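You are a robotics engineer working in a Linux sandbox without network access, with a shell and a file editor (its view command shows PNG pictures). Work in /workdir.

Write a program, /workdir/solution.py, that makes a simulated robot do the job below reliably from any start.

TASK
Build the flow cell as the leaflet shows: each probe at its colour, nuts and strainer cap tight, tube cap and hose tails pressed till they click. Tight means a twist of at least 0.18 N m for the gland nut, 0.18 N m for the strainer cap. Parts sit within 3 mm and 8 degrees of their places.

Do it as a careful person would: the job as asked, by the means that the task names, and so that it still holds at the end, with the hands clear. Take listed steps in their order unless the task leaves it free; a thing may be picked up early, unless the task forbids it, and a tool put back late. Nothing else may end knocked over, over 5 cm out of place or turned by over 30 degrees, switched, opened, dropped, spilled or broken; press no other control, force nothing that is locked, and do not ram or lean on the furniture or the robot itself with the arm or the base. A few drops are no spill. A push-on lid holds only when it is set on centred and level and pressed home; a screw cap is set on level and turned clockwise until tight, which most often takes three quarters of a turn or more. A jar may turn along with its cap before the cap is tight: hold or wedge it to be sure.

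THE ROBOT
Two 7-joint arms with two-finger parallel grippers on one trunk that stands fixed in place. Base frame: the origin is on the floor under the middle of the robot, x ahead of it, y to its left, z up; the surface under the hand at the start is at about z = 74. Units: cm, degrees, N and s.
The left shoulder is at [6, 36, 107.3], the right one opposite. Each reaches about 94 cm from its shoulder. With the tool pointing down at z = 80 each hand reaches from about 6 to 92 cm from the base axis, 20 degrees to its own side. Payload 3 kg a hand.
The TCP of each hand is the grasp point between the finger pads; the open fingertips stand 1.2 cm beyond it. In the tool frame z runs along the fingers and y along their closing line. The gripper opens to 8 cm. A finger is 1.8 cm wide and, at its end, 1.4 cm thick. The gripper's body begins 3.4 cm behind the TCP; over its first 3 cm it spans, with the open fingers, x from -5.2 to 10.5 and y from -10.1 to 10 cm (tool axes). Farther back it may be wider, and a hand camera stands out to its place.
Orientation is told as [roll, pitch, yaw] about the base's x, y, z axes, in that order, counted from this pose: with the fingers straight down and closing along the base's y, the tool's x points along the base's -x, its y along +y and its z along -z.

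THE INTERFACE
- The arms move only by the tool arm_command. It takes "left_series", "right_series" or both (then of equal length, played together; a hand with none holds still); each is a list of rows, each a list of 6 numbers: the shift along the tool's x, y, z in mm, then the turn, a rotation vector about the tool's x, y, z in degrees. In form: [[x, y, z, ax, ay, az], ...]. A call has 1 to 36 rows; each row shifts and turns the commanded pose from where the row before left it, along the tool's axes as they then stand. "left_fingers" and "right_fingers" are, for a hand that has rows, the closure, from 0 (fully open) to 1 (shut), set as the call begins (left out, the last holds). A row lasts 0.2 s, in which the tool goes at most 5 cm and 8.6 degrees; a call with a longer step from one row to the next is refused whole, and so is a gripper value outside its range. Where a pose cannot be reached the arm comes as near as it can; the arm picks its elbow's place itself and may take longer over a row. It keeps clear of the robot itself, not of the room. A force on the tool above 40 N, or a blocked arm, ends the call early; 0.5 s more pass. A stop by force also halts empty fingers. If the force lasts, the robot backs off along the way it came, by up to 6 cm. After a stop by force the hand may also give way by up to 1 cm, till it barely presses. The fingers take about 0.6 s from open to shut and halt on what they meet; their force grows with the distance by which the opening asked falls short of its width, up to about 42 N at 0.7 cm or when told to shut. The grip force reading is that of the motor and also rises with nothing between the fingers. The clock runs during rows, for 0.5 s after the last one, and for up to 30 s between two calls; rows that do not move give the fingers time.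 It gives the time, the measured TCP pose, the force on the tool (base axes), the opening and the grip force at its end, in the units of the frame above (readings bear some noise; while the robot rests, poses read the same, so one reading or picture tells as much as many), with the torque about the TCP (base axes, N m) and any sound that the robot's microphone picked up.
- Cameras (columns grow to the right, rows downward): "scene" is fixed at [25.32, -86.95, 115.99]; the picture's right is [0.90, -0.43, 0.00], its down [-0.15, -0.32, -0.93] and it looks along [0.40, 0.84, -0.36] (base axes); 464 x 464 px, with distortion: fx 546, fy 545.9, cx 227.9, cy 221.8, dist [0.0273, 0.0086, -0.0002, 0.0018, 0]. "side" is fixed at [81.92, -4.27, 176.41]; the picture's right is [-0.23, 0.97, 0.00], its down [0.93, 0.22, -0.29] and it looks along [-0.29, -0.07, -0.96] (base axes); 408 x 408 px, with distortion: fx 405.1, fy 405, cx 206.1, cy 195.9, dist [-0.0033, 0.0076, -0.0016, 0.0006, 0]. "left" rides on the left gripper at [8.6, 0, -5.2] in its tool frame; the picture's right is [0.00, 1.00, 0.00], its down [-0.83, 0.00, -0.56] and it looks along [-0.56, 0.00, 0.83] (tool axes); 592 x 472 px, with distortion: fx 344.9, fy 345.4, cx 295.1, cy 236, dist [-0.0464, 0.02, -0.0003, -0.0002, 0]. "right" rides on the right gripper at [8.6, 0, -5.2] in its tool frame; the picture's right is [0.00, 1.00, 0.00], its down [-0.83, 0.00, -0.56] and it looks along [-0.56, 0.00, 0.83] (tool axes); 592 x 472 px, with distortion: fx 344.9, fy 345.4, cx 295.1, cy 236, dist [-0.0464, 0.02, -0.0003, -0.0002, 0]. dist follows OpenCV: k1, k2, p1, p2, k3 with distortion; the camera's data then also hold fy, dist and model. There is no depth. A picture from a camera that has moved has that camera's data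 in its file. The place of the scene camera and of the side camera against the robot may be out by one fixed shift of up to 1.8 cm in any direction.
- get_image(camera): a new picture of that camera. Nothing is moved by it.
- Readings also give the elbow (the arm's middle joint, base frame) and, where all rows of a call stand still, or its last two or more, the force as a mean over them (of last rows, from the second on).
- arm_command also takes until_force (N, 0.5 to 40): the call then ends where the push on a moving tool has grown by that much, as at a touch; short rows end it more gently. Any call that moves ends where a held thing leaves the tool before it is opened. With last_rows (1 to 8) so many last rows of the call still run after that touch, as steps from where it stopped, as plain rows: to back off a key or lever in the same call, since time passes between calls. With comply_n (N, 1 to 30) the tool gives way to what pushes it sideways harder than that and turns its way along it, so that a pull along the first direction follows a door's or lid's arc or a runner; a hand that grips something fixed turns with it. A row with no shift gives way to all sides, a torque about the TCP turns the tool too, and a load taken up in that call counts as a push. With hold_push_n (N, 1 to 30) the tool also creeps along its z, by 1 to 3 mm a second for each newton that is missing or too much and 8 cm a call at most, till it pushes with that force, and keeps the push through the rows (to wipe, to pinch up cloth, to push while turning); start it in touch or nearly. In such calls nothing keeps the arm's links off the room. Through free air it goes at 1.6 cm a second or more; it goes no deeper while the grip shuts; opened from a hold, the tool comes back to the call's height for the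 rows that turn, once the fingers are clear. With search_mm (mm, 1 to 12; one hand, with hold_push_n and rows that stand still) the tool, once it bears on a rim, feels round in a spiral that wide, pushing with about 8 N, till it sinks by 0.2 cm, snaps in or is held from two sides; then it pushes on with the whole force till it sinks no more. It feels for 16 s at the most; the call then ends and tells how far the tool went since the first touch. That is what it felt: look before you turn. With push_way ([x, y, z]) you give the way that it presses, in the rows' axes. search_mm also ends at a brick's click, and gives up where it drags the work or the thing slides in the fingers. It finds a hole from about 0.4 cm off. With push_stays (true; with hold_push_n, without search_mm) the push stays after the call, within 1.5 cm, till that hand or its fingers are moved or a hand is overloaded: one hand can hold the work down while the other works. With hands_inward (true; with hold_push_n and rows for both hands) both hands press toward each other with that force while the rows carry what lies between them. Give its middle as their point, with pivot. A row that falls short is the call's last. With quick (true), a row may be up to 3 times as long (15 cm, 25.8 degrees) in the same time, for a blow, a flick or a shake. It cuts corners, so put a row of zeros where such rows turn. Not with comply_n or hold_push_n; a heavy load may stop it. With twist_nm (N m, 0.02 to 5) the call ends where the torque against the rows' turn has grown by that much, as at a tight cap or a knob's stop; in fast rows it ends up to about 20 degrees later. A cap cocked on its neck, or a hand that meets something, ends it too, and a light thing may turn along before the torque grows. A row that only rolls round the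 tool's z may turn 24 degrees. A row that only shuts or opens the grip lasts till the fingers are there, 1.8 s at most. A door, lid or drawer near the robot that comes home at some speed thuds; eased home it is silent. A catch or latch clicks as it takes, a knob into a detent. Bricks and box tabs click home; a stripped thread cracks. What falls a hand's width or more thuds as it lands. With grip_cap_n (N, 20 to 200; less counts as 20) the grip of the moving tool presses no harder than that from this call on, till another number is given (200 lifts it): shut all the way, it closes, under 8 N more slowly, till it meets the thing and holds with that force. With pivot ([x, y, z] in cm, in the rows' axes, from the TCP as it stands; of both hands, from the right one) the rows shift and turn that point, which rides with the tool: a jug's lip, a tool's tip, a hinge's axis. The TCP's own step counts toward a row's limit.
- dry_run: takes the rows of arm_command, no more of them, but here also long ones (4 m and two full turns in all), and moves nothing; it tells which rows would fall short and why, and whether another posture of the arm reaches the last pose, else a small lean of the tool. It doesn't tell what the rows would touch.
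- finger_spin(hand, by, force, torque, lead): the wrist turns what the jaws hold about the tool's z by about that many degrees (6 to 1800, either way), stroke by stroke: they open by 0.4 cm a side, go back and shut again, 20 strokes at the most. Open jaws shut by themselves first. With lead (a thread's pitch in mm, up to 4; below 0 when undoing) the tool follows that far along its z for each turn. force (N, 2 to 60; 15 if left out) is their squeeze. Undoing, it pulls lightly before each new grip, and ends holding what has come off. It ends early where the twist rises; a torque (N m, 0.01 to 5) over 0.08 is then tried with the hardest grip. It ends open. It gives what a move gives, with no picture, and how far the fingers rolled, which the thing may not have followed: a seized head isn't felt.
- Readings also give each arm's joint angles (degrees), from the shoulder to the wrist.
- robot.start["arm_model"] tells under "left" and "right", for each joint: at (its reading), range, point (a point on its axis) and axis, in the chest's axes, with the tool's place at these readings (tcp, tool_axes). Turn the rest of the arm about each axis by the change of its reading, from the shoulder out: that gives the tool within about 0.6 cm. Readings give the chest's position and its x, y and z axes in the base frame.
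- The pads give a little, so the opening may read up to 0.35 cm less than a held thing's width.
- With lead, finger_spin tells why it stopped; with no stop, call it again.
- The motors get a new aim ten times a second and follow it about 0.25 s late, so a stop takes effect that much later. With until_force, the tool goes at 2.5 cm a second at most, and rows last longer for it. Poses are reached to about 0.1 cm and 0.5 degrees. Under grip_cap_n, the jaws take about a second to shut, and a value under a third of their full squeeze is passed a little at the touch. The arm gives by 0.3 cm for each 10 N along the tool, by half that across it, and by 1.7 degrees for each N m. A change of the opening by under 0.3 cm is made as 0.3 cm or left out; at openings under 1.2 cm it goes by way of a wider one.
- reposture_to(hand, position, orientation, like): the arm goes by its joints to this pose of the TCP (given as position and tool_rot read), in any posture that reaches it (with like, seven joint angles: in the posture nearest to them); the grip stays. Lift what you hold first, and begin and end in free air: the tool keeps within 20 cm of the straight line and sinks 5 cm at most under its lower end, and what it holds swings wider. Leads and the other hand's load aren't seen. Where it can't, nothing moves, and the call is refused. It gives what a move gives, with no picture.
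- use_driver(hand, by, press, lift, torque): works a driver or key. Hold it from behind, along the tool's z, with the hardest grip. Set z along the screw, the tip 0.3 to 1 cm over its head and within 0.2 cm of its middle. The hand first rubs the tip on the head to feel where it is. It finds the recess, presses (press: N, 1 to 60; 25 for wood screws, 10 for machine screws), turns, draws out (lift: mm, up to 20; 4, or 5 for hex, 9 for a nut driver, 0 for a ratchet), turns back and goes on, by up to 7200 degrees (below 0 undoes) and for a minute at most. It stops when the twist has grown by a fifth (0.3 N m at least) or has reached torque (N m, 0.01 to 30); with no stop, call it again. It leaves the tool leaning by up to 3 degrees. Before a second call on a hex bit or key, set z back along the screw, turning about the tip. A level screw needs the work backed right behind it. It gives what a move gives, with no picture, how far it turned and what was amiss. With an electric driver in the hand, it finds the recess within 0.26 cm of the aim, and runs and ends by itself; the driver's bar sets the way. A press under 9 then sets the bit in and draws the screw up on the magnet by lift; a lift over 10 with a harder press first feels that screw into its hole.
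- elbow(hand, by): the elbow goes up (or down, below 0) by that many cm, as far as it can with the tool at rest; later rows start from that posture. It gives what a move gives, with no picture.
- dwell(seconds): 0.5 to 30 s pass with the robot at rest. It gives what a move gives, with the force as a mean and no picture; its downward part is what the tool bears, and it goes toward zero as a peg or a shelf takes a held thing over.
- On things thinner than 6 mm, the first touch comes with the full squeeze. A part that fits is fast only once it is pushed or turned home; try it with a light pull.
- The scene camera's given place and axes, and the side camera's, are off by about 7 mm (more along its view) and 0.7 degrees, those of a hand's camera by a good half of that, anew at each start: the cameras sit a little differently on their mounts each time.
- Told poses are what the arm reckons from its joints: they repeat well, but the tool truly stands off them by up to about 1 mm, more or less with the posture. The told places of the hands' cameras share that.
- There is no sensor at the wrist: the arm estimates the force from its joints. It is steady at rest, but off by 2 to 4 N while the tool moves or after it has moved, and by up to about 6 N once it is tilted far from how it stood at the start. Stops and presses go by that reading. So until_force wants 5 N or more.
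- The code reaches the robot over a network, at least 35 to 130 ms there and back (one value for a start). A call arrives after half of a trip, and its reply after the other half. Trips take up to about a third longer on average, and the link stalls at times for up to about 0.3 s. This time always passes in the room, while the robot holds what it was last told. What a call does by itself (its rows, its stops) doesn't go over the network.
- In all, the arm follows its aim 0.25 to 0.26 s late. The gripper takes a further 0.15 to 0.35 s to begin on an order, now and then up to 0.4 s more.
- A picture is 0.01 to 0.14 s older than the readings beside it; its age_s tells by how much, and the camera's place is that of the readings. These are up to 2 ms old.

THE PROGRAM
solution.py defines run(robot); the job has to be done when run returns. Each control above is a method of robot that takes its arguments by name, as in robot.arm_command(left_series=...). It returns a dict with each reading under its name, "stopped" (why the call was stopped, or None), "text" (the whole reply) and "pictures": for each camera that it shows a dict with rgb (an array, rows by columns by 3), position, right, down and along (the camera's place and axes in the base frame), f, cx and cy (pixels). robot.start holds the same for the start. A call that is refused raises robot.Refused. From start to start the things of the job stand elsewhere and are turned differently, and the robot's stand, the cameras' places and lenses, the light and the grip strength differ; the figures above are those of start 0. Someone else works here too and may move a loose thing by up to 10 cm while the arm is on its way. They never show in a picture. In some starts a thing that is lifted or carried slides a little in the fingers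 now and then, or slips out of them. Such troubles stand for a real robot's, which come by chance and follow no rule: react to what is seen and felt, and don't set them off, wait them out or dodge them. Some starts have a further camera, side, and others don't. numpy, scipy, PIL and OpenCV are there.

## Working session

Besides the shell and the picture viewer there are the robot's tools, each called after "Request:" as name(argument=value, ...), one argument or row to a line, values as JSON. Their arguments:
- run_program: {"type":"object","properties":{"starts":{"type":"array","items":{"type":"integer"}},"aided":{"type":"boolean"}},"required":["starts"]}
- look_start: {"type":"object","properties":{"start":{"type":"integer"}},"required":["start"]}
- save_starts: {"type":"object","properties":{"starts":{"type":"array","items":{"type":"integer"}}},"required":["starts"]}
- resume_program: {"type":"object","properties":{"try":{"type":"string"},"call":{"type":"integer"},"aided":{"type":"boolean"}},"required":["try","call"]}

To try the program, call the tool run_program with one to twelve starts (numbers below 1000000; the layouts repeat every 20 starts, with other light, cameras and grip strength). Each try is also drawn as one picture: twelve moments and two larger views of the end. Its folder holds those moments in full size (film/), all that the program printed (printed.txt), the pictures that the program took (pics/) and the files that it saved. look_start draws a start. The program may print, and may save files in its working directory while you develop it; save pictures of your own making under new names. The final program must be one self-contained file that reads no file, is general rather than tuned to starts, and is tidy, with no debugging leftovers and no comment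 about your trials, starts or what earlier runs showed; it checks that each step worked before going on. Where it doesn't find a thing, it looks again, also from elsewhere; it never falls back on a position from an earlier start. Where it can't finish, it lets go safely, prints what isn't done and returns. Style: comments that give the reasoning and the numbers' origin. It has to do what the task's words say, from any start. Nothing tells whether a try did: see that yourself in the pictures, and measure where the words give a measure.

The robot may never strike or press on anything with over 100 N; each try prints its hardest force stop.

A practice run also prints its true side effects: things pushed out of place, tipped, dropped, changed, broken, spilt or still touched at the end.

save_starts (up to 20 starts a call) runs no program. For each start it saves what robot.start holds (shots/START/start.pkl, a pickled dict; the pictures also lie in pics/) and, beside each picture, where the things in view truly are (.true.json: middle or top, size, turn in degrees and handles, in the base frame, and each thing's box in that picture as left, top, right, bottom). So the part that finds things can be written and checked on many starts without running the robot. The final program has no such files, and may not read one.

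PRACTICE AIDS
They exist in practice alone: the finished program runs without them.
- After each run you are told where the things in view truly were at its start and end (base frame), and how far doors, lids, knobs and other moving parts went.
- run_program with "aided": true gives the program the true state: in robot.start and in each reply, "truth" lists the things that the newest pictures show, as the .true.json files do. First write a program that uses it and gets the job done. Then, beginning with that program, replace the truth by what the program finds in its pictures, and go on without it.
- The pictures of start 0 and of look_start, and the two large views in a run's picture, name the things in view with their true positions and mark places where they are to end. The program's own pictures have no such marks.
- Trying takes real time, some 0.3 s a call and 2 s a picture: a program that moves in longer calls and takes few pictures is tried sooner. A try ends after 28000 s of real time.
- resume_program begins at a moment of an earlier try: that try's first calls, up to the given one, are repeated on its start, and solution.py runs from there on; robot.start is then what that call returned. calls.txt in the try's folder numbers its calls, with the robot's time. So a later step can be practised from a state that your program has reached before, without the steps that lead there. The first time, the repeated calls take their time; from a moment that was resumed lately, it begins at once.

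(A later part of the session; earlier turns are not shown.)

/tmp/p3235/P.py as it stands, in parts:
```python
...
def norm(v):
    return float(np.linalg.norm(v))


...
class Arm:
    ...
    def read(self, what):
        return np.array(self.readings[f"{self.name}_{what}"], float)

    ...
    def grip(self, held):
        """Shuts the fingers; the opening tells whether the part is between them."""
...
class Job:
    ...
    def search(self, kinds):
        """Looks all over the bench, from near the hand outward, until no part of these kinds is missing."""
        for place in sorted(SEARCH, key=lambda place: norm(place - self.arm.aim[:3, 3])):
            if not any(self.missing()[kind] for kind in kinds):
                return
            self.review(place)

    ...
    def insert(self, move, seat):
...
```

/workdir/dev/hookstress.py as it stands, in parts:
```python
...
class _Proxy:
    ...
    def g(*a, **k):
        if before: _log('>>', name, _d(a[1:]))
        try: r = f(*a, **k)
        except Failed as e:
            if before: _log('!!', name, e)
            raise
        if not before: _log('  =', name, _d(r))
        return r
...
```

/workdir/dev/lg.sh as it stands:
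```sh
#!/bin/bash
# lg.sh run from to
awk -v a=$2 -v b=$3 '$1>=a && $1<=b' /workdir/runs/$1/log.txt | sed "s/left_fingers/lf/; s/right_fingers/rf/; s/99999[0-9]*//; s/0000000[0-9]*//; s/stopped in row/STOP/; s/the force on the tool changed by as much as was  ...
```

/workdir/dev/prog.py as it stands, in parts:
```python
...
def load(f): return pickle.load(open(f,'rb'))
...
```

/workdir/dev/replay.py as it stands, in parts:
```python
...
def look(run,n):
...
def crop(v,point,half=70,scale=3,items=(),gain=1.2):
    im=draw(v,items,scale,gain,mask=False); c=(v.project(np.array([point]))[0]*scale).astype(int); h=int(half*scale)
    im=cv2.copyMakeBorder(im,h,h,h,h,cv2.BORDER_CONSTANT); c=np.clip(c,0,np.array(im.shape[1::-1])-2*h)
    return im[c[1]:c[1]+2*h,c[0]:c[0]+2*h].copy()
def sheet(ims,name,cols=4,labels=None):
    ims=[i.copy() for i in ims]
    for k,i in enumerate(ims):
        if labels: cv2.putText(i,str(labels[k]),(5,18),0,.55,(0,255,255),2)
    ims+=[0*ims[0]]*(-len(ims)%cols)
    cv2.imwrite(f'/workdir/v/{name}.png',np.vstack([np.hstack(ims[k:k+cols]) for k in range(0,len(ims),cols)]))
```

```bash
cd /workdir && for s in 124 125 127 129 140 141 146 152; do echo "=== $s"; uniq -c runs/016_start$s/printed.txt | cut -c1-170 | head -32; done
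```

```text
=== 124
      1 ## DROP red probe transit [67.8 -8.1 94.2]
      1 At the red probe at probe port 3: the red probe slipped out of the left hand
     19 At the red probe at probe port 3: there is no room to take the red probe
      1 ## GIVEN UP the red probe at probe port 3 seat time limit
      1 ## DROP screen transit [65.4 -6.2 92.4]
      1 At the screen at the strainer port: the screen slipped out of the right hand
      1 ## DROP strainer cap transit [66.4  2.  90.7]
      1 At the strainer cap at the strainer port: the strainer cap slipped out of the right hand
      1 At the float at the sight port: the float slipped out of the right hand
      1 ## GIVEN UP the float at the sight port no float is to be seen on the bench
      1 ## DROP tube cap transit [ 66.9 -25.   89.2]
      1 At the tube cap at the sight port: the tube cap slipped out of the right hand
      2 At the hose tail at the out port: the fingers shut to 0.0 cm, but the hose tail is 1.0 wide
      1 ## DROP hose tail transit [ 62.2 -14.6  92.8]
      1 At the hose tail at the out port: the hose tail slipped out of the left hand
      1 The flow cell is built.
      1 sim 1719s calls 910 cpu 223s
=== 125
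      1 At the seal at probe port 2: the seal slipped out of the left hand
      1 ## DROP seal transit [66.8 12.3 89.5]
      1 At the seal at probe port 3: the seal slipped out of the left hand
      1 ## DROP nut lift [63.6 21.1 85.8]
      1 At the nut at probe port 1: the nut slipped out of the left hand
      1 ## DROP screen transit [ 48.6 -13.8  92.7]
      1 At the screen at the strainer port: the screen slipped out of the right hand
      1 At the screen at the strainer port: the screen is no longer where it was
      1 At the screen at the strainer port: there is no room to take the screen
      2 At the screen at the strainer port: the screen is no longer where it was
      1 At the screen at the strainer port: the fingers shut to 0.0 cm, but the screen is 1.8 wide
      1 ## GIVEN UP the screen at the strainer port seat time limit
      1 ## DROP strainer cap descent [ 46.2 -10.4  87. ]
      1 At the strainer cap at the strainer port: the strainer cap slipped out of the right hand
      1 ## GIVEN UP the strainer cap at the strainer port no strainer cap is to be seen on the bench
      1 ## DROP tube cap transit [65.  -5.2 89.4]
      1 At the tube cap at the sight port: the tube cap slipped out of the right hand
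      1 The flow cell is built.
      1 sim 1582s calls 755 cpu 744s
=== 127
      1 At the nut at probe port 1: the nut is no longer where it was
      1 ## DROP screen descent [71.5  3.9 87.2]
      1 At the screen at the strainer port: the screen slipped out of the left hand
      1 At the screen at the strainer port: there is no room to take the screen
      1 At the screen at the strainer port: the screen is no longer where it was
      3 At the screen at the strainer port: there is no room to take the screen
      1 At the screen at the strainer port: the screen is no longer where it was
      1 ## DROP sight tube lift [ 69.6 -24.1  91.6]
      1 At the screen at the strainer port: the sight tube slipped out of the right hand
      1 At the screen at the strainer port: the screen is no longer where it was
      1 ## GIVEN UP the screen at the strainer port seat time limit
      1 Stopping: generator raised StopIteration.
      1 Not done: the sight tube at the sight port; the float at the sight port; the tube cap at the sight port; the hose tail at the in port; the hose tail at the out po
      1 sim 1248s calls 496 cpu 701s
=== 129
      1 At the red probe at probe port 3: the red probe slipped out of the left hand
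      1 ## DROP screen lift [ 61.5 -16.5  88.4]
      1 At the screen at the strainer port: the screen slipped out of the left hand
      3 At the screen at the strainer port: the screen is no longer where it was
      1 At the screen at the strainer port: there is no room to take the screen
      3 At the screen at the strainer port: the screen is no longer where it was
      1 ## GIVEN UP the screen at the strainer port seat time limit
      1 ## DROP strainer cap lift [ 60.4 -21.2  88.6]
      1 At the strainer cap at the strainer port: the strainer cap slipped out of the right hand
      1 ## DROP sight tube descent [65.1 17.3 89.8]
      1 At the sight tube at the sight port: the sight tube slipped out of the right hand
      3 At the sight tube at the sight port: the fingers shut to 0.0 cm, but the sight tube is 2.0 wide
      1 ## GIVEN UP the sight tube at the sight port seat time limit
      1 At the tube cap at the sight port: it did not click
      1 At the tube cap at the sight port: it is not to be seen in its place
      1 ## DROP tube cap transit [65.1 17.3 89.5]
      1 At the tube cap at the sight port: the tube cap slipped out of the right hand
      2 At the tube cap at the sight port: the tube cap is no longer where it was
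      1 At the tube cap at the sight port: the fingers shut to 0.0 cm, but the tube cap is 2.7 wide
      4 At the tube cap at the sight port: the tube cap is no longer where it was
      1 At the tube cap at the sight port: the tube cap cannot be taken from this side
      2 At the tube cap at the sight port: there is no room to take the tube cap
      1 ## GIVEN UP the tube cap at the sight port seat time limit
      1 Stopping: generator raised StopIteration.
      1 Not done: the hose tail at the out port
      1 sim 1805s calls 848 cpu 594s
=== 140
      1 At the seal at probe port 1: the seal slipped out of the right hand
      1 At the seal at probe port 3: the seal slipped out of the right hand
      1 At the seal at probe port 3: the seal is no longer where it was
      1 ## DROP seal transit [ 52.4 -14.3  89.1]
      1 At the seal at probe port 3: the seal slipped out of the left hand
     12 At the seal at probe port 3: there is no room to take the seal
      1 ## GIVEN UP the seal at probe port 3 seat time limit
      1 At the blue probe at probe port 1: the blue probe slipped out of the left hand
      1 Stopping: generator raised StopIteration.
      1 Not done: the yellow probe at probe port 2; the red probe at probe port 3; the nut at probe port 1; the nut at probe port 2; the nut at probe port 3; the screen a
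      1 sim 643s calls 290 cpu 191s
=== 141
      1 ## DROP seal transit [59.6 18.7 89.3]
      1 At the seal at probe port 2: the seal slipped out of the left hand
      1 ## DROP red probe transit [66.2 13.1 94.3]
      1 At the red probe at probe port 3: the red probe slipped out of the left hand
      1 ## DROP screen transit [62.5 -8.4 92.3]
      1 At the screen at the strainer port: the screen slipped out of the right hand
      1 ## DROP strainer cap transit [62.6 -8.4 90.6]
      1 At the strainer cap at the strainer port: the strainer cap slipped out of the left hand
      1 At the strainer cap at the strainer port: the strainer cap is no longer where it was
      1 At the strainer cap at the strainer port: the left hand was stopped on its way (stopped in row 3 (left hand): the force on the tool changed by as much as was aske
      1 ## DROP hose tail transit [66.8 -8.2 92.2]
      1 At the hose tail at the in port: the hose tail slipped out of the left hand
     20 At the hose tail at the out port: there is no room to take the hose tail
      1 ## GIVEN UP the hose tail at the out port seat time limit
      1 The flow cell is built.
      1 sim 1637s calls 823 cpu 223s
=== 146
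      1 ## DROP seal lift [62.  19.7 87. ]
      1 At the seal at probe port 2: the seal slipped out of the left hand
      1 ## DROP sight tube lift [ 73.  -27.   91.7]
      1 At the sight tube at the sight port: the sight tube slipped out of the right hand
      1 ## DROP hose tail transit [64.4 -4.4 94.8]
      1 At the hose tail at the out port: the hose tail slipped out of the left hand
      1 The flow cell is built.
      1 sim 919s calls 553 cpu 108s
=== 152
      1 ## DROP nut transit [67.1 -0.4 90.5]
      1 At the nut at probe port 3: the nut slipped out of the left hand
      1 ## DROP strainer cap transit [66.1 -6.  90.6]
      1 At the strainer cap at the strainer port: the strainer cap slipped out of the right hand
      1 At the strainer cap at the strainer port: the strainer cap is no longer where it was
      1 At the strainer cap at the strainer port: it sticks 0.4 cm short of its seat
      1 At the strainer cap at the strainer port: the strainer cap slipped out of the left hand
      1 At the strainer cap at the strainer port: only 10% of the block's edges are where they were
      1 ## DROP sight tube descent [ 67.8 -18.6  89.7]
      1 At the sight tube at the sight port: the sight tube slipped out of the right hand
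      2 At the sight tube at the sight port: the sight tube is no longer where it was
      1 At the sight tube at the sight port: the fingers shut to 0.0 cm, but the sight tube is 2.0 wide
      1 At the sight tube at the sight port: the sight tube is no longer where it was
      1 ## GIVEN UP the sight tube at the sight port seat time limit
      1 ## DROP hose tail descent [62.9  5.5 83.5]
      1 At the hose tail at the in port: the hose tail slipped out of the left hand
      1 At the hose tail at the in port: the fingers shut to 1.6 cm, but the hose tail is 4.4 wide
      1 At the hose tail at the in port: the hose tail is no longer where it was
      1 Stopping: generator raised StopIteration.
      1 Not done: the hose tail at the out port
      1 sim 1502s calls 679 cpu 341s
```

```bash
cd /workdir && dev/lg.sh 016_start141 378 450 150 | grep -v "^ *[0-9]* *[0-9.]* *[lr] " | head -70
```

```text
 381 667.5 look right [ 72.02 -31.51 92.34]
 381 667.5 = refit_held <screen [-0.14 -0. 5.09] ax[ 0.01 -0. -1. ] sh0.70>
 381 667.5 >> insert [0.9 right [62.51 -8.4 80.89] [45. 0.] gap3.0] the screen at the strainer port
 384 673.0 ## DROP screen transit 0.95 [62.5 -8.4 92.34]
 384 673.0 !! insert the screen slipped out of the right hand
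 384 673.0 >> review [62.5 -8.4 92.34]
 386 675.2 look right [61.9 -8.36 94.96]
 388 678.5 look right [62.52 -9.03 94.92]
 390 681.6 look right [63.01 -8.56 94.91]
 390 681.6 = relocate <strainer cap [ 60.63 -19.55 74.64] ax[-0.01 0.01 1. ] sh0.85>
 390 681.6 = relocate <hose tail [ 56.73 -25.83 75.55] ax[-0.99 0.11 0.01] sh0.63>
 390 681.6 = relocate <hose tail [ 53.59 -18.23 75.39] ax[0.75 0.65 0.08] sh0.74>
 390 681.6 = relocate <sight tube [ 70.36 -26.63 74.57] ax[-0. 0.01 1. ] sh0.70>
 390 681.6 = relocate <tube cap [ 60.02 -27.46 74.64] ax[-0.01 0.01 1. ] sh0.84>
 390 681.6 = find_parts <screen [ 71.01 -18.71 75.42] ax[0.17 0.99 0.02] sh0.46>
 390 681.6 = find_parts 
 390 681.6 >> fetch [12.9 right [ 71.48 -15.96 76.61] [80. 23.] gap3.0] the screen at the strainer port
 392 703.5 look right [ 73.74 -15.67 88.57]
 395 707.3 look right [ 71.48 -15.96 81.64]
 395 707.3 = relocate <screen [ 70.93 -18.71 75.56] ax[0.11 0.99 0.01] sh0.54>
 399 718.2 = lower 0.00
 403 722.6 look right [ 71.16 -15.78 89.14]
 403 722.6 = refit_held <screen [2.33 0.01 0.63] ax[-0.99 0. -0.14] sh0.65>
 403 722.6 >> hand_over right [8.8 left [ 60.99 2.02 101.2 ] [-90. -47.] gap3.2]
 405 729.2 look right [61.08 -0.06 99.08]
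 405 729.2 = refit_held <screen [2.31 0.01 0.67] ax[-0.99 0. -0.12] sh0.76>
 408 735.8 look left [ 61.21 4.61 103.7 ]
 409 738.5 = lower 0.00
 414 748.5 reposture_to
 416 749.5 look left [ 61.13 2.23 100.93]
 416 749.5 = refit_held <screen [ 0.66 -0. 5.21] ax[-0.16 0. -0.99] sh0.72>
 416 749.5 >> insert [0.9 left [62.54 -8.17 81.05] [-75. -9.] gap3.0] the screen at the strainer port
 419 752.8 look left [62.55 -8.13 87.25]
 419 752.8 = refit_held <screen [ 0.67 -0.01 5.22] ax[-0.16 -0. -0.99] sh0.47>
 419 752.8 = refit_block [65.77 3.3 0. ] fit[ 0.02 0.06 -0.07] sh0.75
 421 754.7 look left [62.53 -8.16 85.35]
 421 754.7 = refit_held <screen [ 0.68 -0.01 5.21] ax[-0.16 -0. -0.99] sh0.55>
 421 754.7 = refit_block [65.8 3.3 0. ] fit[ 0.01 -0.03 0. ] sh0.71
 422 756.6 = lower 3.74
 424 763.3 = lower 0.00
 426 766.3 >> inspect the screen at the strainer port
 427 766.3 look left [62.5 -8.1 85.91]
 427 766.3 = refit_block [65.79 3.35 0. ] fit[ 0.05 0.02 -0.01] sh0.61
 427 766.3 = find_in_port <screen [62.53 -8.19 75.9 ] ax[ 0.01 -0.02 1. ] sh0.67>
 427 766.3 >> fetch [1.9 left [ 60.61 -19.51 77.94] [-60. 0.] gap4.6] the strainer cap at the strainer port
 431 770.9 look left [ 60.64 -19.53 82.97]
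 431 770.9 = relocate <strainer cap [ 60.66 -19.5 74.59] ax[-0.01 0.03 1. ] sh0.85>
 433 774.5 = lower 0.00
 437 779.2 look left [ 60.7 -19.45 90.58]
 437 779.2 = refit_held <strainer cap [-0.01 0. 3.33] ax[ 0.01 -0. -1. ] sh0.54>
 437 779.2 >> insert [0.3 left [62.57 -8.29 82.26] [-60. 1.] gap4.6] the strainer cap at the strainer port
 440 783.3 ## DROP strainer cap transit 0.92 [62.56 -8.41 90.57]
 440 783.3 !! insert the strainer cap slipped out of the left hand
 440 783.3 >> review [62.56 -8.41 90.57]
 442 787.3 look left [63.2 -8.43 95. ]
 444 790.4 look left [62.74 -7.88 94.93]
 446 794.5 look left [62. -8.6 94.89]
 446 794.5 = relocate <hose tail [ 56.76 -25.85 75.54] ax[-0.99 0.11 0. ] sh0.69>
 446 794.5 = relocate <hose tail [ 53.84 -18.38 75.33] ax[0.74 0.67 0.08] sh0.66>
 446 794.5 = relocate <sight tube [ 70.37 -26.65 74.56] ax[-0. 0.01 1. ] sh0.48>
 446 794.5 = relocate <tube cap [ 60.06 -27.48 74.63] ax[-0.01 0.01 1. ] sh0.84>
 446 794.5 = find_parts <strainer cap [ 61.77 -13.23 77.34] ax[ 0. -0.06 -1. ] sh0.46>
 446 794.5 = find_parts 
 446 794.5 >> fetch [9.2 left [ 61.77 -13.27 77.26] [-75. 0.] gap4.6] the strainer cap at the strainer port
 449 803.4 look left [ 61.75 -13.29 82.29]
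 449 803.4 = relocate None
 449 803.4 !! fetch the strainer cap is no longer where it was
 449 803.4 >> review [ 61.77 -13.33 75.74]
```

```bash
cd /workdir && cat > dev/tt.py <<'EOF'
import sys,glob,pickle,numpy as np
# tt.py run name : the true place of things with this name, whenever it changes
run,name=sys.argv[1],sys.argv[2]
last={}
for f in sorted(glob.glob(f'/workdir/runs/{run}/look*.pk')):
    d=pickle.load(open(f,'rb'))
    T=d['truth'] or []
    if isinstance(T,dict): T=[t for v in T.values() for t in (v if isinstance(v,list) else [v])]
    for t in T:
        if name in t['name']:
            p=np.array(t.get('middle',t.get('top')))
            if t['name'] not in last or np.linalg.norm(p-last[t['name']])>.25:
                print(f[-7:-3],{k:v for k,v in t.items() if k not in('box',)}); last[t['name']]=p
EOF
python3 dev/tt.py 016_start141 screen | cut -c1-220; python3 dev/tt.py 016_start141 "strainer" | cut -c1-220;  dev/lg.sh 016_start141 449 540 150 | grep -v "^ *[0-9]* *[0-9.]* *[lr] " | grep -v "relocate <\(hose\|sight\|tube\)" | head -60
```

```text
0003 {'name': 'strainer screen', 'centre': [72.1, -31.5, 77.2], 'size': [1.8, 1.8, 5.4], 'yaw': 103.0, 'tilt': 0, 'foot_top_z': [74.5, 79.9]}
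0003 {'name': 'strainer screen', 'centre': [72.1, -31.5, 77.2], 'size': [1.8, 1.8, 5.4], 'yaw': 103.0, 'tilt': 0, 'foot_top_z': [74.5, 79.9]}
0003 {'name': 'strainer cap', 'centre': [60.7, -19.5, 76.1], 'size': [3.4, 3.4, 3.2], 'yaw': 167.0, 'tilt': 0, 'foot_top_z': [74.5, 77.7]}
 449 803.4 look left [ 61.75 -13.29 82.29]
 449 803.4 = relocate None
 449 803.4 !! fetch the strainer cap is no longer where it was
 449 803.4 >> review [ 61.77 -13.33 75.74]
 452 809.1 look left [ 62.31 -13.57 94.94]
 454 812.4 look left [ 62.18 -12.97 94.89]
 456 818.3 look left [ 61.53 -13.84 94.93]
 456 818.3 = relocate <float [ 62.35 -35.73 74.55] ax[0. 0. 1.] sh0.80>
 456 818.3 = find_parts 
 456 818.3 = find_parts 
 456 818.3 >> search 
 456 818.3 >> review [ 70. -25. 74.]
 458 829.3 reposture_to
 460 831.9 look right [ 69.54 -24.54 94.96]
 462 834.9 look right [ 69.46 -25.27 94.92]
 464 838.0 look right [ 70.23 -25.6 94.9 ]
 464 838.0 = relocate <float [ 62.33 -35.68 74.58] ax[-0. 0.01 1. ] sh0.83>
 464 838.0 = find_parts <strainer cap [ 61.58 -12.03 75.94] ax[ 0.12 -0.99 -0. ] sh0.63>
 464 838.0 = find_parts 
 464 838.0 >> fetch [14.3 right [ 61.85 -14.25 76.51] [-83. 48.] gap4.6] the strainer cap at the strainer port
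 466 847.0 look right [ 63.96 -14.15 88.68]
 469 851.3 look right [ 61.87 -14.17 81.48]
 469 851.3 = relocate <strainer cap [ 61.8 -13.29 77.25] ax[ 0.02 -0.01 -1. ] sh0.45>
 473 858.3 = lower 0.00
 477 862.8 look right [ 61.79 -13.43 90.23]
 477 862.8 = refit_held <strainer cap [ 0.09 0. -0.1 ] ax[0. 0. 1.]>
 477 862.8 >> hand_over right [8.3 left [61. 3.2 98.91] [-90. -90.] gap4.8]
 479 870.0 look right [61.02 0.05 99.03]
 479 870.0 = refit_held <strainer cap [ 0.09 0. -0.1 ] ax[0. 0. 1.]>
 482 876.9 look left [60.96 6.85 98.83]
 483 879.4 = lower 0.00
 488 890.1 reposture_to
 490 891.1 look left [60.96 3.24 98.91]
 490 891.1 = refit_held <strainer cap [-0.03 0. 3.28] ax[-0. 0. -1.]>
 490 891.1 >> insert [0.5 left [62.57 -8.23 82.21] [-105. -0.] gap4.6] the strainer cap at the strainer port
 493 895.4 look left [62.58 -8.31 87.04]
 493 895.4 = refit_held <strainer cap [-0.03 0. 3.28] ax[-0. 0. -1.]>
 493 895.4 = refit_block [65.82 3.28 0. ] fit[-0.07 -0.03 -0.01] sh0.80
 495 897.3 look left [62.6 -8.51 85.3 ]
 495 897.3 = refit_held <strainer cap [-0.03 0. 3.28] ax[-0. 0. -1.]>
 495 897.3 = refit_block [65.79 3.24 0. ] fit[-0.04 0.02 0.02] sh0.77
 498 899.6 look left [62.62 -8.55 85.29]
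 498 899.6 = refit_held <strainer cap [-0.03 0. 3.28] ax[-0. 0. -1.]>
 498 899.6 = refit_block [65.8 3.27 0. ] fit[ 0.03 -0.01 0.01] sh0.76
 501 902.7 !! insert the left hand was stopped on its way (STOP 3 touch
 503 903.9 look left [62.67 -8.54 90.55]
 503 903.9 = refit_held <strainer cap [-0.03 0. 3.28] ax[-0. 0. -1.]>
 503 903.9 >> insert [0.9 left [62.55 -8.39 82.21] [30. -0.] gap4.6] the strainer cap at the strainer port
 506 909.2 look left [62.64 -8.51 87. ]
 506 909.2 = refit_held <strainer cap [-0.03 0. 3.28] ax[-0. 0. -1.]>
 506 909.2 = refit_block [65.75 3.28 0. ] fit[-0. 0.04 0.08] sh0.53
 508 911.2 look left [62.65 -8.5 85.46]
 508 911.2 = refit_held <strainer cap [-0.03 0. 3.28] ax[-0. 0. -1.]>
 508 911.2 = refit_block [65.79 3.25 0. ] fit[-0.02 -0.04 -0.03] sh0.44
 511 913.5 look left [62.6 -8.52 84.82]
 511 913.5 = refit_held <strainer cap [-0.03 0. 3.28] ax[-0. 0. -1.]>
 511 913.5 = refit_block [65.8 3.28 0. ] fit[ 0.03 0.01 -0.1 ] sh0.45
 514 915.7 look left [62.41 -8.42 84.59]
 514 915.7 = refit_held <strainer cap [-0.03 0. 3.28] ax[-0. 0. -1.]>
 514 915.7 = refit_block [65.81 3.29 0. ] fit[ 0.01 -0.01 0. ] sh0.82Traceback (most recent call last):
  File "/workdir/dev/tt.py", line 12, in <module>
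    if t['name'] not in last or np.linalg.norm(p-last[t['name']])>.25:
                                               ~^~~~~~~~~~~~~~~~
TypeError: unsupported operand type(s) for -: 'NoneType' and 'NoneType'
Traceback (most recent call last):
  File "/workdir/dev/tt.py", line 12, in <module>
    if t['name'] not in last or np.linalg.norm(p-last[t['name']])>.25:
                                               ~^~~~~~~~~~~~~~~~
TypeError: unsupported operand type(s) for -: 'NoneType' and 'NoneType'
```

```bash
cd /workdir && sed -i "s/t.get('middle',t.get('top'))/t.get('centre',t.get('top'))/; s/print(f\[-7:-3\],{k:v for k,v in t.items() if k not in('box',)})/print(f[-7:-3],t['name'],t['centre'],'yaw',t.get('yaw'),'tilt',t.get('tilt'),t.get('foot_top_z'))/" dev/tt.py; python3 dev/tt.py 016_start141 "strainer" | cut -c1-220;  dev/lg.sh 016_start141 514 600 150 | grep -v "^ *[0-9]* *[0-9.]* *[lr] " | grep -v "relocate <\(hose\|sight\|tube\)" | head -30; python3 - <<'EOF'
import sys; sys.path.insert(0,'/workdir/dev')
EOF
```

```text
0003 strainer screen [72.1, -31.5, 77.2] yaw 103.0 tilt 0 [74.5, 79.9]
0003 strainer cap [60.7, -19.5, 76.1] yaw 167.0 tilt 0 [74.5, 77.7]
0381 strainer screen [72.2, -31.5, 89.9] yaw 103.0 tilt 0 [87.2, 92.6]
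0386 strainer screen [71.3, -16.0, 75.8] yaw -7.0 tilt 99 [74.3, 77.3]
0403 strainer screen [71.2, -16.0, 88.4] yaw -9.0 tilt 99 [86.9, 89.9]
0405 strainer screen [61.2, 0.7, 98.9] yaw -169.0 tilt 40 [96.1, 101.7]
0419 strainer screen [62.6, -8.1, 84.8] yaw -150.0 tilt 2 [82.0, 87.5]
0421 strainer screen [62.6, -8.1, 82.9] yaw -150.0 tilt 2 [80.1, 85.6]
0427 strainer screen [62.7, -8.4, 78.5] yaw -151.0 tilt 0 [75.8, 81.2]
0437 strainer cap [60.8, -19.5, 88.8] yaw 167.0 tilt 0 [87.2, 90.4]
0442 strainer cap [61.9, -13.8, 76.1] yaw 174.0 tilt 151 [73.7, 78.5]
0477 strainer cap [62.0, -13.7, 89.2] yaw -179.0 tilt 149 [86.7, 91.7]
0479 strainer cap [61.1, 1.1, 99.3] yaw 11.0 tilt 59 [96.7, 101.9]
0493 strainer cap [62.6, -8.7, 84.8] yaw -1.0 tilt 31 [82.3, 87.3]
0495 strainer cap [62.6, -8.9, 83.1] yaw -1.0 tilt 30 [80.6, 85.6]
0503 strainer screen [63.8, -9.3, 81.3] yaw -153.0 tilt 46 [78.5, 84.0]
0503 strainer cap [62.7, -8.9, 88.4] yaw -1.0 tilt 29 [85.9, 90.8]
0506 strainer cap [63.0, -8.3, 84.8] yaw 134.0 tilt 29 [82.4, 87.3]
0508 strainer screen [65.2, -10.0, 80.2] yaw -111.0 tilt 97 [78.6, 81.8]
0508 strainer cap [63.1, -8.3, 83.3] yaw 134.0 tilt 27 [80.9, 85.7]
0511 strainer screen [65.5, -9.7, 79.4] yaw -53.0 tilt 123 [77.0, 81.7]
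0511 strainer cap [63.5, -8.2, 82.7] yaw 136.0 tilt 4 [80.9, 84.4]
0514 strainer screen [66.2, -12.4, 76.3] yaw -43.0 tilt 128 [73.7, 78.9]
0514 strainer cap [63.3, -8.0, 82.4] yaw 136.0 tilt 4 [80.7, 84.2]
0522 strainer cap [62.6, -8.4, 80.5] yaw 136.0 tilt 0 [78.9, 82.1]
0573 strainer cap [62.6, -8.4, 80.0] yaw 147.0 tilt 0 [78.4, 81.6]
 514 915.7 look left [62.41 -8.42 84.59]
 514 915.7 = refit_held <strainer cap [-0.03 0. 3.28] ax[-0. 0. -1.]>
 514 915.7 = refit_block [65.81 3.29 0. ] fit[ 0.01 -0.01 0. ] sh0.82
 515 918.1 = lower 1.19
 517 928.3 = lower 0.66
 519 946.5 = lower 0.00
 521 949.5 >> inspect the strainer cap at the strainer port
 522 949.5 look left [62.23 -8.75 86.79]
 522 949.5 = refit_block [65.82 3.29 0. ] fit[ 0. -0.01 -0.01] sh0.73
 522 949.5 = find_in_port <strainer cap [62.63 -8.3 78.92] ax[-0.02 -0.01 1. ] sh0.76>
 522 949.5 >> tighten the strainer cap at the strainer port
 526 954.0 look left [62.54 -8.35 86.24]
 526 954.0 = refit_block [65.84 3.3 0. ] fit[ 0.02 -0.01 -0.02] sh0.79
 528 956.9 = lower 0.00
 573 1053.5 look left [62.6 -8.26 87.24]
 573 1053.5 = refit_block [65.81 3.26 0. ] fit[-0.05 0. 0.08] sh0.74
 573 1053.5 = find_in_port <strainer cap [62.62 -8.31 78.51] ax[-0.02 -0.02 1. ] sh0.81>
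 573 1053.5 >> review [62.65 -8.52 85.23]
 576 1062.3 look left [63.09 -8.87 94.93]
 578 1065.4 look left [63.13 -8.22 94.94]
 580 1070.5 look left [62.13 -8.58 94.97]
 580 1070.5 = relocate None
 580 1070.5 = find_parts 
 580 1070.5 = find_parts 
 580 1070.5 >> fetch [3.2 right [ 70.29 -26.7 83.18] [ 30. -12.] gap3.2] the sight tube at the sight port
 584 1107.8 look right [ 70.25 -26.69 88.15]
 586 1111.3 = lower 0.00
 590 1115.5 look right [ 70.29 -26.69 95.9 ]
 590 1115.5 = refit_held <sight tube [1.71 0.02 8.41] ax[-0.21 -0. -0.98] sh0.71>
 590 1115.5 >> insert [1.1 right [67.03 15.16 84.38] [ 45. -12.] gap3.2] the sight tube at the sight port
```

View /workdir/runs/016_start141/film.png

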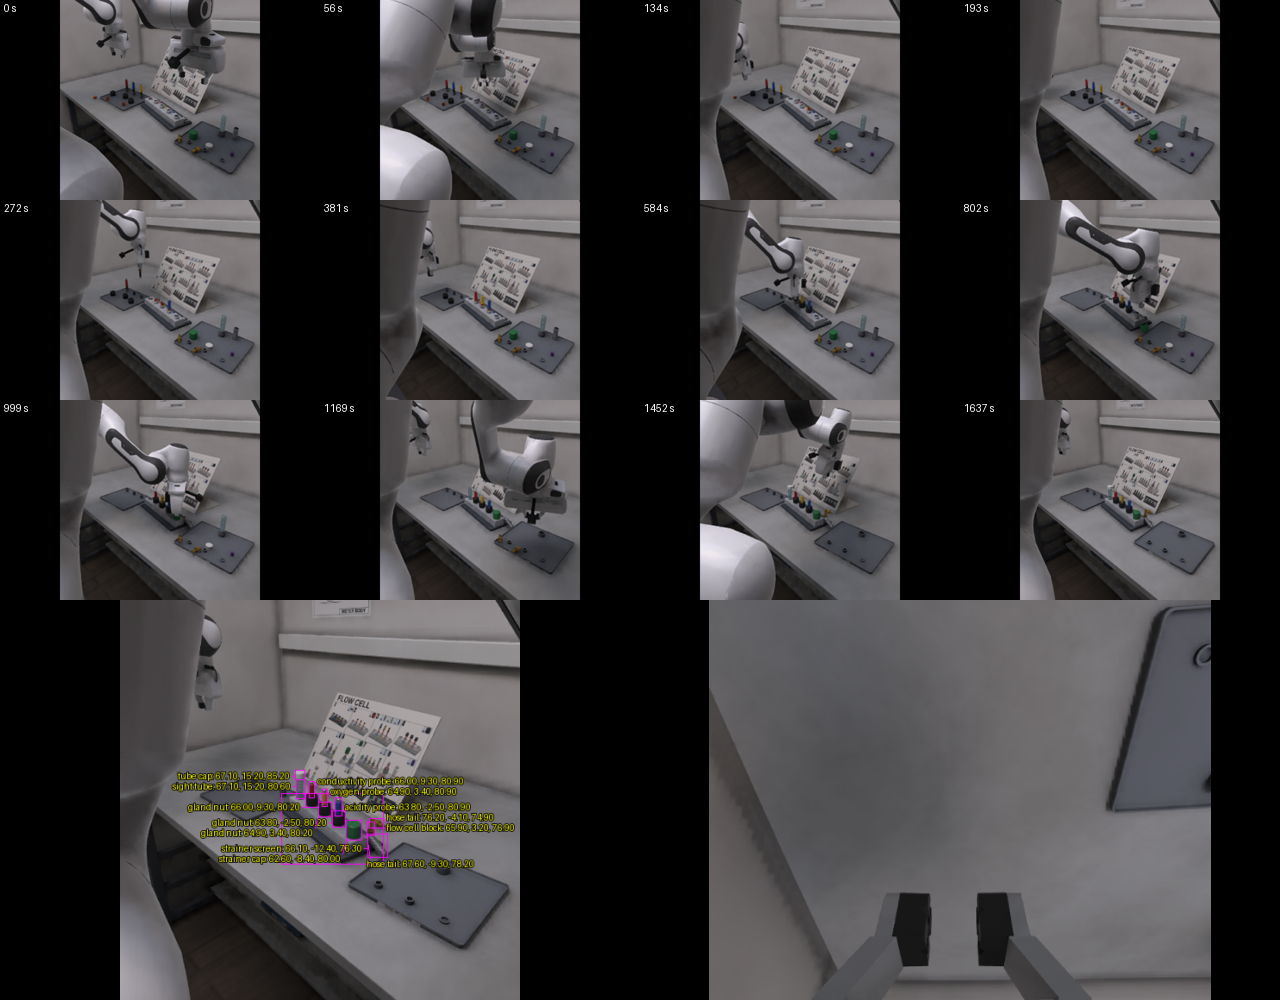

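```bash
cd /workdir
cat > dev/slips.py <<'EOF'
import glob,re,numpy as np
for f in sorted(glob.glob('/workdir/runs/01[2-9]*/log.txt')+glob.glob('/workdir/runs/02*/log.txt')):
    L=open(f).read().split('\n'); grip=None
    for i,l in enumerate(L):
        m=re.match(r"\s*(\d+)\s+([\d.]+)\s+([lr]) (\d+) (\{.*\})?\s*\[([^\]]*)\]",l)
        if m:
            pos=np.array(m[6].split(),float); t=float(m[2])
            if m[5] and 'grip_cap' in m[5]: grip=(t,pos)
            last=(int(m[1]),t,pos,int(m[4]),l)
        if '!!' in l and 'slipped out' in l and '## DROP' not in L[i-1]:
            print(f.split('/')[3],last[0],l.split('!!')[1][:55].ljust(55),'dt %.1f'%(last[1]-grip[0]),'moved',(last[2]-grip[1]).round(1),'at',last[2].round(0),'rows',last[3])
EOF
python3 dev/slips.py; ls -d runs/01[2-6]* | wc -l
for r in 014 015 016; do cat runs/${r}_*/log.txt | grep "refit_held" | sed 's/.*refit_held <\([a-z ]*\) \[.*\(\] sh\|\]>\).*/\1 \2/; s/blue \|red \|yellow //' ; done | sort | uniq -c
```

```text
015_start133 249  fetch the nut slipped out of the left hand             dt 2.2 moved [-0.1 -0.1 12.8] at [66. 52. 90.] rows 7
015_start135 108  insert the blue probe slipped out of the left hand     dt 5.3 moved [-10.9 -20.5  12.8] at [64.  8. 94.] rows 8
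015_start135 123  fetch the blue probe slipped out of the left hand      dt 1.5 moved [-0.   0.   7.5] at [64. 12. 83.] rows 7
015_start135 188  fetch the red probe slipped out of the left hand       dt 1.4 moved [-0.1 -0.   6.2] at [75. 36. 88.] rows 7
016_start124 631  insert the float slipped out of the right hand         dt 4.4 moved [ 4.   6.1 12.9] at [ 62. -26.  89.] rows 7
016_start125 59  fetch the seal slipped out of the left hand            dt 1.6 moved [-0. -0.  8.] at [50. 24. 84.] rows 7
016_start129 141  fetch the red probe slipped out of the left hand       dt 1.4 moved [-0.   0.   6.2] at [68. 45. 88.] rows 7
016_start140 39  fetch the seal slipped out of the right hand           dt 1.9 moved [-0.   0.1 11.6] at [50. 14. 88.] rows 7
016_start140 112  fetch the seal slipped out of the right hand           dt 1.5 moved [ 0.  -0.   8.1] at [48.  0. 84.] rows 7
016_start140 251  insert the blue probe slipped out of the left hand     dt 6.1 moved [ -0.7 -38.9  12.8] at [ 67. -16.  94.] rows 10
36
     60 float ] sh
    223 hose tail ] sh
      9 hose tail ]>
    221 nut ] sh
    231 probe ] sh
     72 screen ] sh
    227 seal ] sh
     71 sight tube ] sh
     80 strainer cap ] sh
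     16 strainer cap ]>
     71 tube cap ] sh
```

```bash
cd /workdir && cat dev/prog.py | head -50; echo ----; cat dev/t35.py; echo ----; cat dev/t37.py; cat dev/two.sh
```

```text
"""loads src/*.py into one module P"""
import glob,types,sys,pickle,time,numpy as np,cv2
sys.path.insert(0,'/workdir/dev')
from mont import mont
src=''.join(open(f).read() for f in sorted(glob.glob('/workdir/src/*.py')))
import os; os.makedirs(f'/tmp/p{os.getpid()}',exist_ok=True); open(f'/tmp/p{os.getpid()}/P.py','w').write(src); sys.path.insert(0,f'/tmp/p{os.getpid()}'); sys.dont_write_bytecode=True
import P
from P import *
np.set_printoptions(precision=2,suppress=True,linewidth=190)
def load(f): return pickle.load(open(f,'rb'))
def start(s): return load(f'/workdir/data/{s}/start.pk')
def view(f,mount=TOLD_MOUNT):
    d=load(f); h='left' if 'left' in f.split('/')[-1] else 'right' if 'right' in f.split('/')[-1] else None
    if h is None: h=min(('left','right'),key=lambda h:norm(np.array(d['last'][h+'_position'])-d['pic']['position']))
    v=View(d['pic'],mount,d['last'][h+'_finger_gap']); v.truth=d.get('truth'); v.hand=h; return v
def draw(v,items,scale=1.5,gain=1.2,mask=True):
    im=np.clip(v.rgb[:,:,::-1]*gain,0,255).astype(np.uint8)
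    if mask: im[v.free==0]=im[v.free==0]//2+np.uint8([40,0,0])
    im=cv2.resize(im,None,fx=scale,fy=scale,interpolation=cv2.INTER_CUBIC)
    for outline,pose,*c in items:
        ic=v.to_camera@pose
        for mark,pts,n in traced(outline,ic):
            for p in v.lens(moved(ic,pts)):
                if abs(p).max()<5000: cv2.circle(im,tuple((((p+.5)*scale-.5)*16).astype(int)),14,c[0] if c else (0,255,0),-1,cv2.LINE_AA,4)
    return im
NAMES={'probe seal':SEAL,'acidity probe':PROBES['blue'],'oxygen probe':PROBES['yellow'],'conductivity probe':PROBES['red'],'gland nut':NUT,'strainer screen':SCREEN,'strainer cap':CAP,'sight tube':TUBE,'meter float':FLOAT,'tube cap':LID,'hose tail':TAIL}
WANT={'left':{SEAL:3,NUT:3,**{k:1 for k in PROBES.values()}},'right':{SCREEN:1,CAP:1,TUBE:1,FLOAT:1,LID:1,TAIL:2}}
def bench_of(s):
    cal=load('/workdir/dev/cal.pkl'); T={**load('/workdir/dev/trays20.pkl'),**load('/workdir/dev/trays30.pkl')}
    return Bench(flat(*cal[s,'left'][1][:3]),flat(*T[s,'leftL']),{h:flat(*T[s,h]) for h in SIDE})
def state(p): return 'U' if p.upright else 'L' if p.lying else 'I'
----
from replay import *
import re
for R in sorted(glob.glob('runs/014_*')):
    R=R[5:]; out=[]
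    for l in open(f'runs/{R}/log.txt'):
        if m:=re.search(r'>> (inspect|tighten) the nut at probe port (\d)',l): port=int(m[2])-1; on=True
        elif '>>' in l: on=False
        if (m:=re.match(r'\s*(\d+).*= find_in_port (.*)',l)) and on:
            v=look(R,int(m[1])); seat=[s for s in v.seats if s.kind is NUT and s.port==port][0]
            w=v.without([replace(v.bench.fitted[seat.mate],sunk=5.0)])
            a,b=(find_in_port([x],seat.expected(v.bench),1.0) for x in (v,w))
            out.append(' '.join('None' if q is None else f'{q.at(0)[2]:.2f}/{q.fit.share:.2f}' for q in (a,b)))
    if out: print(R,' | '.join(out))
ims=[];L=[]
for s,n in ((114,328),(108,314),(116,425),(114,324)):
    v=look(f'014_start{s}',n); v=v.without(list(v.bench.fitted.values())+([v.held.carried(v.tool)] if v.held else []))
    ims.append(draw(v,[(block_outline,v.bench.block)],1.3,1.2)); L.append(f'{s}:{n}')
sheet(ims,'a',2,L)
----
# crops: RUN:n:x,y,z ...
from replay import *
ims=[];L=[]
for a in sys.argv[1:]:
    R,n,p=a.split(':'); v=look(R,int(n)); pt=np.array([float(t) for t in p.split(',')])
    items=[(q.outline,q.pose) for q in v.bench.loose if norm(q.middle-pt)<6]+[(lambda e,s=s:tray_outline(e,s),t) for s,t in v.bench.trays.items()]
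    ims.append(crop(v,pt,100,2.2,items,gain=1.5)); L.append(R[-3:]+':'+n)
sheet(ims,'a',3,L)
#!/bin/bash
export OMP_NUM_THREADS=1 OPENBLAS_NUM_THREADS=1
python3 $1 20 30 "${@:2}" > /tmp/a.txt 2>&1 & python3 $1 30 40 "${@:2}" > /tmp/b.txt 2>&1; wait; cat /tmp/a.txt /tmp/b.txt
```

```bash
cd /workdir && cat > dev/falls.py <<'EOF'
import glob,re,pickle,numpy as np
NM={'seal':'seal','probe':'probe','nut':'nut','screen':'screen','strainer cap':'strainer cap','sight tube':'sight tube','float':'float','tube cap':'tube cap','hose tail':'hose tail'}
import sys
for f in sorted(glob.glob(f'/workdir/runs/{sys.argv[1]}*/log.txt')):
    run=f.split('/')[3]; L=open(f).read().split('\n'); ns=sorted(int(g[-7:-3]) for g in glob.glob(f'/workdir/runs/{run}/look*.pk'))
    for i,l in enumerate(L):
        m=re.match(r"\s*(\d+)\s+([\d.]+)\s+([lr]) (\d+) (\{.*\})?\s*\[([^\]]*)\]",l)
        if m: pos=np.array(m[6].split(),float); n=int(m[1])
        if '!!' in l and 'slipped out' in l:
            name=re.search(r"the ([a-z ]*) slipped",l)[1]; key=[k for k in NM if k in name][0]
            before=[]; 
            for k in [k for k in ns if k<n]:
                before+=[np.array(t['centre']) for t in pickle.load(open(f'/workdir/runs/{run}/look{k:04d}.pk','rb'))['truth'] if key in t['name'] and 'holder' not in t['name']]
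            out=None
            for k in [k for k in ns if k>n][2:20]:
                T=[t for t in pickle.load(open(f'/workdir/runs/{run}/look{k:04d}.pk','rb'))['truth'] if key in t['name'] and 'holder' not in t['name'] and min([np.linalg.norm(np.array(t['centre'])-b) for b in before]+[9])>.4]
                if T: out=min(T,key=lambda t:np.linalg.norm(np.array(t['centre'])-pos)); break
            print(run[-3:],n,name.ljust(13),(L[i-1].split('DROP')[1].split(name)[1].split()[0] if 'DROP' in L[i-1] else 'REAL').ljust(8),pos.round(0),out and (k,out['centre'],out['tilt'],round(float(np.linalg.norm((np.array(out['centre'])-pos)[:2])),1)))
EOF
python3 dev/falls.py 016
```

```text
124 172 red probe     transit  [68. -8. 94.] (179, [82.8, -13.6, 75.0], 94, 15.9)
124 457 screen        transit  [65. -6. 92.] (463, [61.2, -8.5, 76.3], 91, 4.8)
124 510 strainer cap  transit  [66.  2. 91.] (516, [47.4, -8.3, 75.6], 180, 21.6)
124 631 float         REAL     [ 62. -26.  89.] (637, [31.1, -22.2, 0.6], 90, 30.8)
124 712 tube cap      transit  [ 67. -25.  89.] (718, [66.4, -30.3, 75.2], 180, 5.5)
124 863 hose tail     transit  [ 62. -15.  93.] None
125 59 seal          REAL     [50. 24. 84.] (75, [50.0, 24.2, 88.0], 0, 0.0)
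125 102 seal          transit  [67. 12. 89.] (117, [65.3, 11.0, 88.0], 180, 2.1)
125 193 nut           lift     [64. 21. 86.] (209, [61.5, 30.0, 88.6], 0, 8.9)
125 370 screen        transit  [ 49. -14.  93.] (376, [48.2, -13.0, 79.2], 56, 0.8)
125 462 strainer cap  descent  [ 46. -10.  87.] (469, [-20.4, 52.4, 1.7], 90, 91.5)
125 642 tube cap      transit  [65. -5. 89.] (648, [65.2, -5.1, 76.1], 0, 0.2)
127 318 screen        descent  [72.  4. 87.] (325, [71.5, 3.8, 78.5], 0, 0.1)
127 383 sight tube    lift     [ 70. -24.  92.] None
129 141 red probe     REAL     [68. 45. 88.] (157, [68.1, 45.1, 91.7], 0, 0.2)
129 330 screen        lift     [ 61. -16.  88.] (337, [64.9, -17.7, 75.4], 90, 3.7)
129 437 strainer cap  lift     [ 60. -21.  89.] (443, [58.8, -18.0, 76.2], 90, 3.6)
129 520 sight tube    descent  [65. 17. 90.] (527, [65.0, 17.4, 80.6], 0, 0.1)
129 698 tube cap      transit  [65. 17. 90.] (705, [65.2, 15.1, 79.4], 10, 2.3)
140 39 seal          REAL     [50. 14. 88.] (46, [49.1, 14.2, 74.9], 90, 0.8)
140 112 seal          REAL     [48.  0. 84.] (123, [44.9, -6.3, 74.8], 0, 7.2)
140 142 seal          transit  [ 52. -14.  89.] (148, [52.0, -13.7, 76.2], 0, 0.8)
140 251 blue probe    REAL     [ 67. -16.  94.] (258, [69.9, -13.7, 79.4], 94, 3.6)
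141 62 seal          transit  [60. 19. 89.] (68, [59.6, 18.7, 74.8], 0, 0.1)
141 173 red probe     transit  [66. 13. 94.] (179, [41.7, 13.5, 75.0], 94, 24.6)
141 384 screen        transit  [63. -8. 92.] (390, [71.3, -16.0, 75.8], 99, 11.6)
141 440 strainer cap  transit  [63. -8. 90.] (446, [61.9, -13.8, 76.1], 151, 5.4)
141 665 hose tail     transit  [67. -8. 92.] (680, [55.7, -16.9, 88.3], 87, 14.1)
146 59 seal          lift     [62. 20. 87.] (75, [59.4, 46.4, 88.0], 0, 26.9)
146 384 sight tube    lift     [ 73. -27.  92.] (399, [73.1, -27.0, 92.1], 0, 0.1)
146 501 hose tail     transit  [64. -4. 95.] None
152 260 nut           transit  [67. -0. 90.] (266, [55.9, 9.1, 75.5], 90, 14.7)
152 365 strainer cap  transit  [66. -6. 91.] (371, [59.8, -7.7, 76.1], 149, 6.6)
152 505 sight tube    descent  [ 68. -19.  90.] (511, [68.0, -18.6, 80.6], 0, 0.2)
152 620 hose tail     descent  [63.  5. 83.] None
```

```bash
cd /workdir && python3 dev/tt.py 016_start129 screen; dev/lg.sh 016_start129 330 436 150 | grep -v "^ *[0-9]* *[0-9.]* *[lr] " | grep -v "relocate <\(hose\|sight\|tube\|float\|strainer\)" | grep -v "find_parts $" | head -70
```

```text
0003 strainer screen [61.4, -16.4, 77.2] yaw 28.0 tilt 0 [74.5, 79.9]
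0333 strainer screen [64.9, -17.7, 75.4] yaw 73.0 tilt 90 [74.1, 76.7]
0431 strainer screen [71.8, -45.0, 74.9] yaw 105.0 tilt 90 [73.6, 76.1]
 330 557.9 ## DROP screen lift 0.66 [ 61.5 -16.48 88.41]
 330 557.9 !! fetch the screen slipped out of the left hand
 330 557.9 >> review [ 61.5 -16.48 88.41]
 333 565.8 look right [ 60.97 -16.17 94.96]
 335 569.1 look right [ 61.09 -16.94 94.91]
 337 572.2 look right [ 61.79 -17. 94.88]
 337 572.2 = find_parts <screen [59.25 18.42 74.71] ax[0.15 0.99 0. ] sh0.45>
 337 572.2 >> fetch [25.2 left [59.6 23.26 75.93] [-75. -27.] gap3.0] the screen at the strainer port
 340 599.0 look left [61.88 20.89 88.75]
 343 603.3 look left [59.59 23.29 80.82]
 343 603.3 = relocate None
 343 603.3 !! fetch the screen is no longer where it was
 343 603.3 >> review [59.67 21.08 74.72]
 346 607.5 look left [60.03 21.55 95.05]
 348 610.6 look left [59.22 21.5 94.87]
 350 613.7 look left [59.2 20.86 94.92]
 350 613.7 = find_parts <screen [68.21 31.03 74.5 ] ax[-0.02 -0.01 1. ] sh0.45>
 350 613.7 >> fetch [1.2 left [68.09 30.97 79.7 ] [-30. 0.] gap3.0] the screen at the strainer port
 353 626.2 look left [68. 30.93 84.66]
 353 626.2 = relocate None
 353 626.2 !! fetch the screen is no longer where it was
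 353 626.2 >> review [68.14 31. 77.2 ]
 356 629.9 look left [67.95 31.59 94.96]
 358 633.2 look left [67.67 30.82 94.91]
 360 636.3 look left [68.1 30.48 95. ]
 360 636.3 = find_parts <screen [61.58 16.1 79.54] ax[ 0.66 0.75 -0.05] sh0.46>
 360 636.3 >> fetch [10.4 left [63.79 18.61 80.34] [-131. -15.] gap3.0] the screen at the strainer port
 362 671.1 look left [64.51 16.03 89.65]
 365 675.0 look left [63.74 18.61 85.37]
 365 675.0 = relocate None
 365 675.0 !! fetch the screen is no longer where it was
 365 675.0 >> review [63.36 18.13 79.41]
 368 678.5 look left [63.9 18.29 94.95]
 370 682.6 look left [62.93 18.51 94.92]
 372 685.7 look left [62.88 17.82 94.92]
 372 685.7 = find_parts <screen [58.36 7.13 79.74] ax[-0.52 -0.85 -0.08] sh0.43>
 372 685.7 >> review [56.97 4.83 79.51]
 374 720.8 look left [57.43 5.27 94.98]
 376 723.9 look left [56.7 5.31 94.91]
 378 727.0 look left [56.43 4.69 94.94]
 378 727.0 = relocate None
 378 727.0 = find_parts <screen [ 58.23 -19.66 74.49] ax[0. 0. 1.] sh0.51>
 378 727.0 >> fetch [1.6 left [ 58.25 -19.65 79.69] [-60. 0.] gap3.0] the screen at the strainer port
 381 748.0 look left [ 58.33 -19.69 84.78]
 381 748.0 = relocate None
 381 748.0 !! fetch the screen is no longer where it was
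 381 748.0 >> review [ 58.24 -19.65 77.19]
 385 757.4 look right [ 57.66 -19.32 94.84]
 387 760.5 look right [ 57.86 -19.99 94.94]
 389 763.6 look right [ 58.52 -20.21 95. ]
 389 763.6 = find_parts <screen [55.81 17.11 74.01] ax[0. 0. 1.] sh0.49>
 389 763.6 >> fetch [2.4 left [55.82 17.12 79.21] [-75. 0.] gap3.0] the screen at the strainer port
 393 787.0 look left [55.73 17.18 84.3 ]
 393 787.0 = relocate None
 393 787.0 !! fetch the screen is no longer where it was
 393 787.0 >> review [55.82 17.12 76.71]
 396 790.5 look left [56.16 17.56 94.9 ]
 398 793.8 look left [55.33 17.45 94.93]
 400 797.0 look left [55.36 16.7 94.9 ]
 400 797.0 = find_parts <screen [50.67 -6.28 76.42] ax[ 0.5 0.86 -0.02] sh0.43>
 400 797.0 >> fetch [18.2 right [50.92 -5.93 77.6 ] [ 72. -26.] gap3.0] the screen at the strainer port
 403 833.5 look right [54.22 -3.82 88.46]
 406 838.0 look right [50.94 -5.95 82.68]
 406 838.0 = relocate None
 406 838.0 !! fetch the screen is no longer where it was
 406 838.0 >> review [52.02 -3.94 76.35]
 409 843.4 look right [51.42 -3.84 94.91]
 411 846.5 look right [51.76 -4.43 94.9 ]
 413 849.8 look right [52.44 -4.36 94.89]
 413 849.8 = find_parts <screen [ 67.9 -18.07 75.63] ax[-0.98 0.19 -0.08] sh0.49>
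```

```bash
cd /workdir && cat > dev/t41.py <<'EOF'
# all pictures with truth in which the screen is not upright
from replay import *
ims=[];L=[]
for R,ns in (('016_start129',(333,335,337,385,431)),('016_start125',(374,376)),('016_start124',(459,461,463)),('016_start141',(386,390,392,395,576))):
    have=sorted(int(f[-7:-3]) for f in glob.glob(f'runs/{R}/look*.pk'))
    for n in ns:
        n=min(have,key=lambda h:abs(h-n)); v=look(R,n); t=[t for t in v.truth if 'screen' in t['name']]
        if t: ims.append(crop(v,np.array(t[0]['centre']),60,2.5,gain=1.5)); L.append(f'{R[-3:]}:{n} t{t[0]["tilt"]}')
sheet(ims,'a',5,L)
EOF
python3 dev/t41.py
```

```text
(no output)
```

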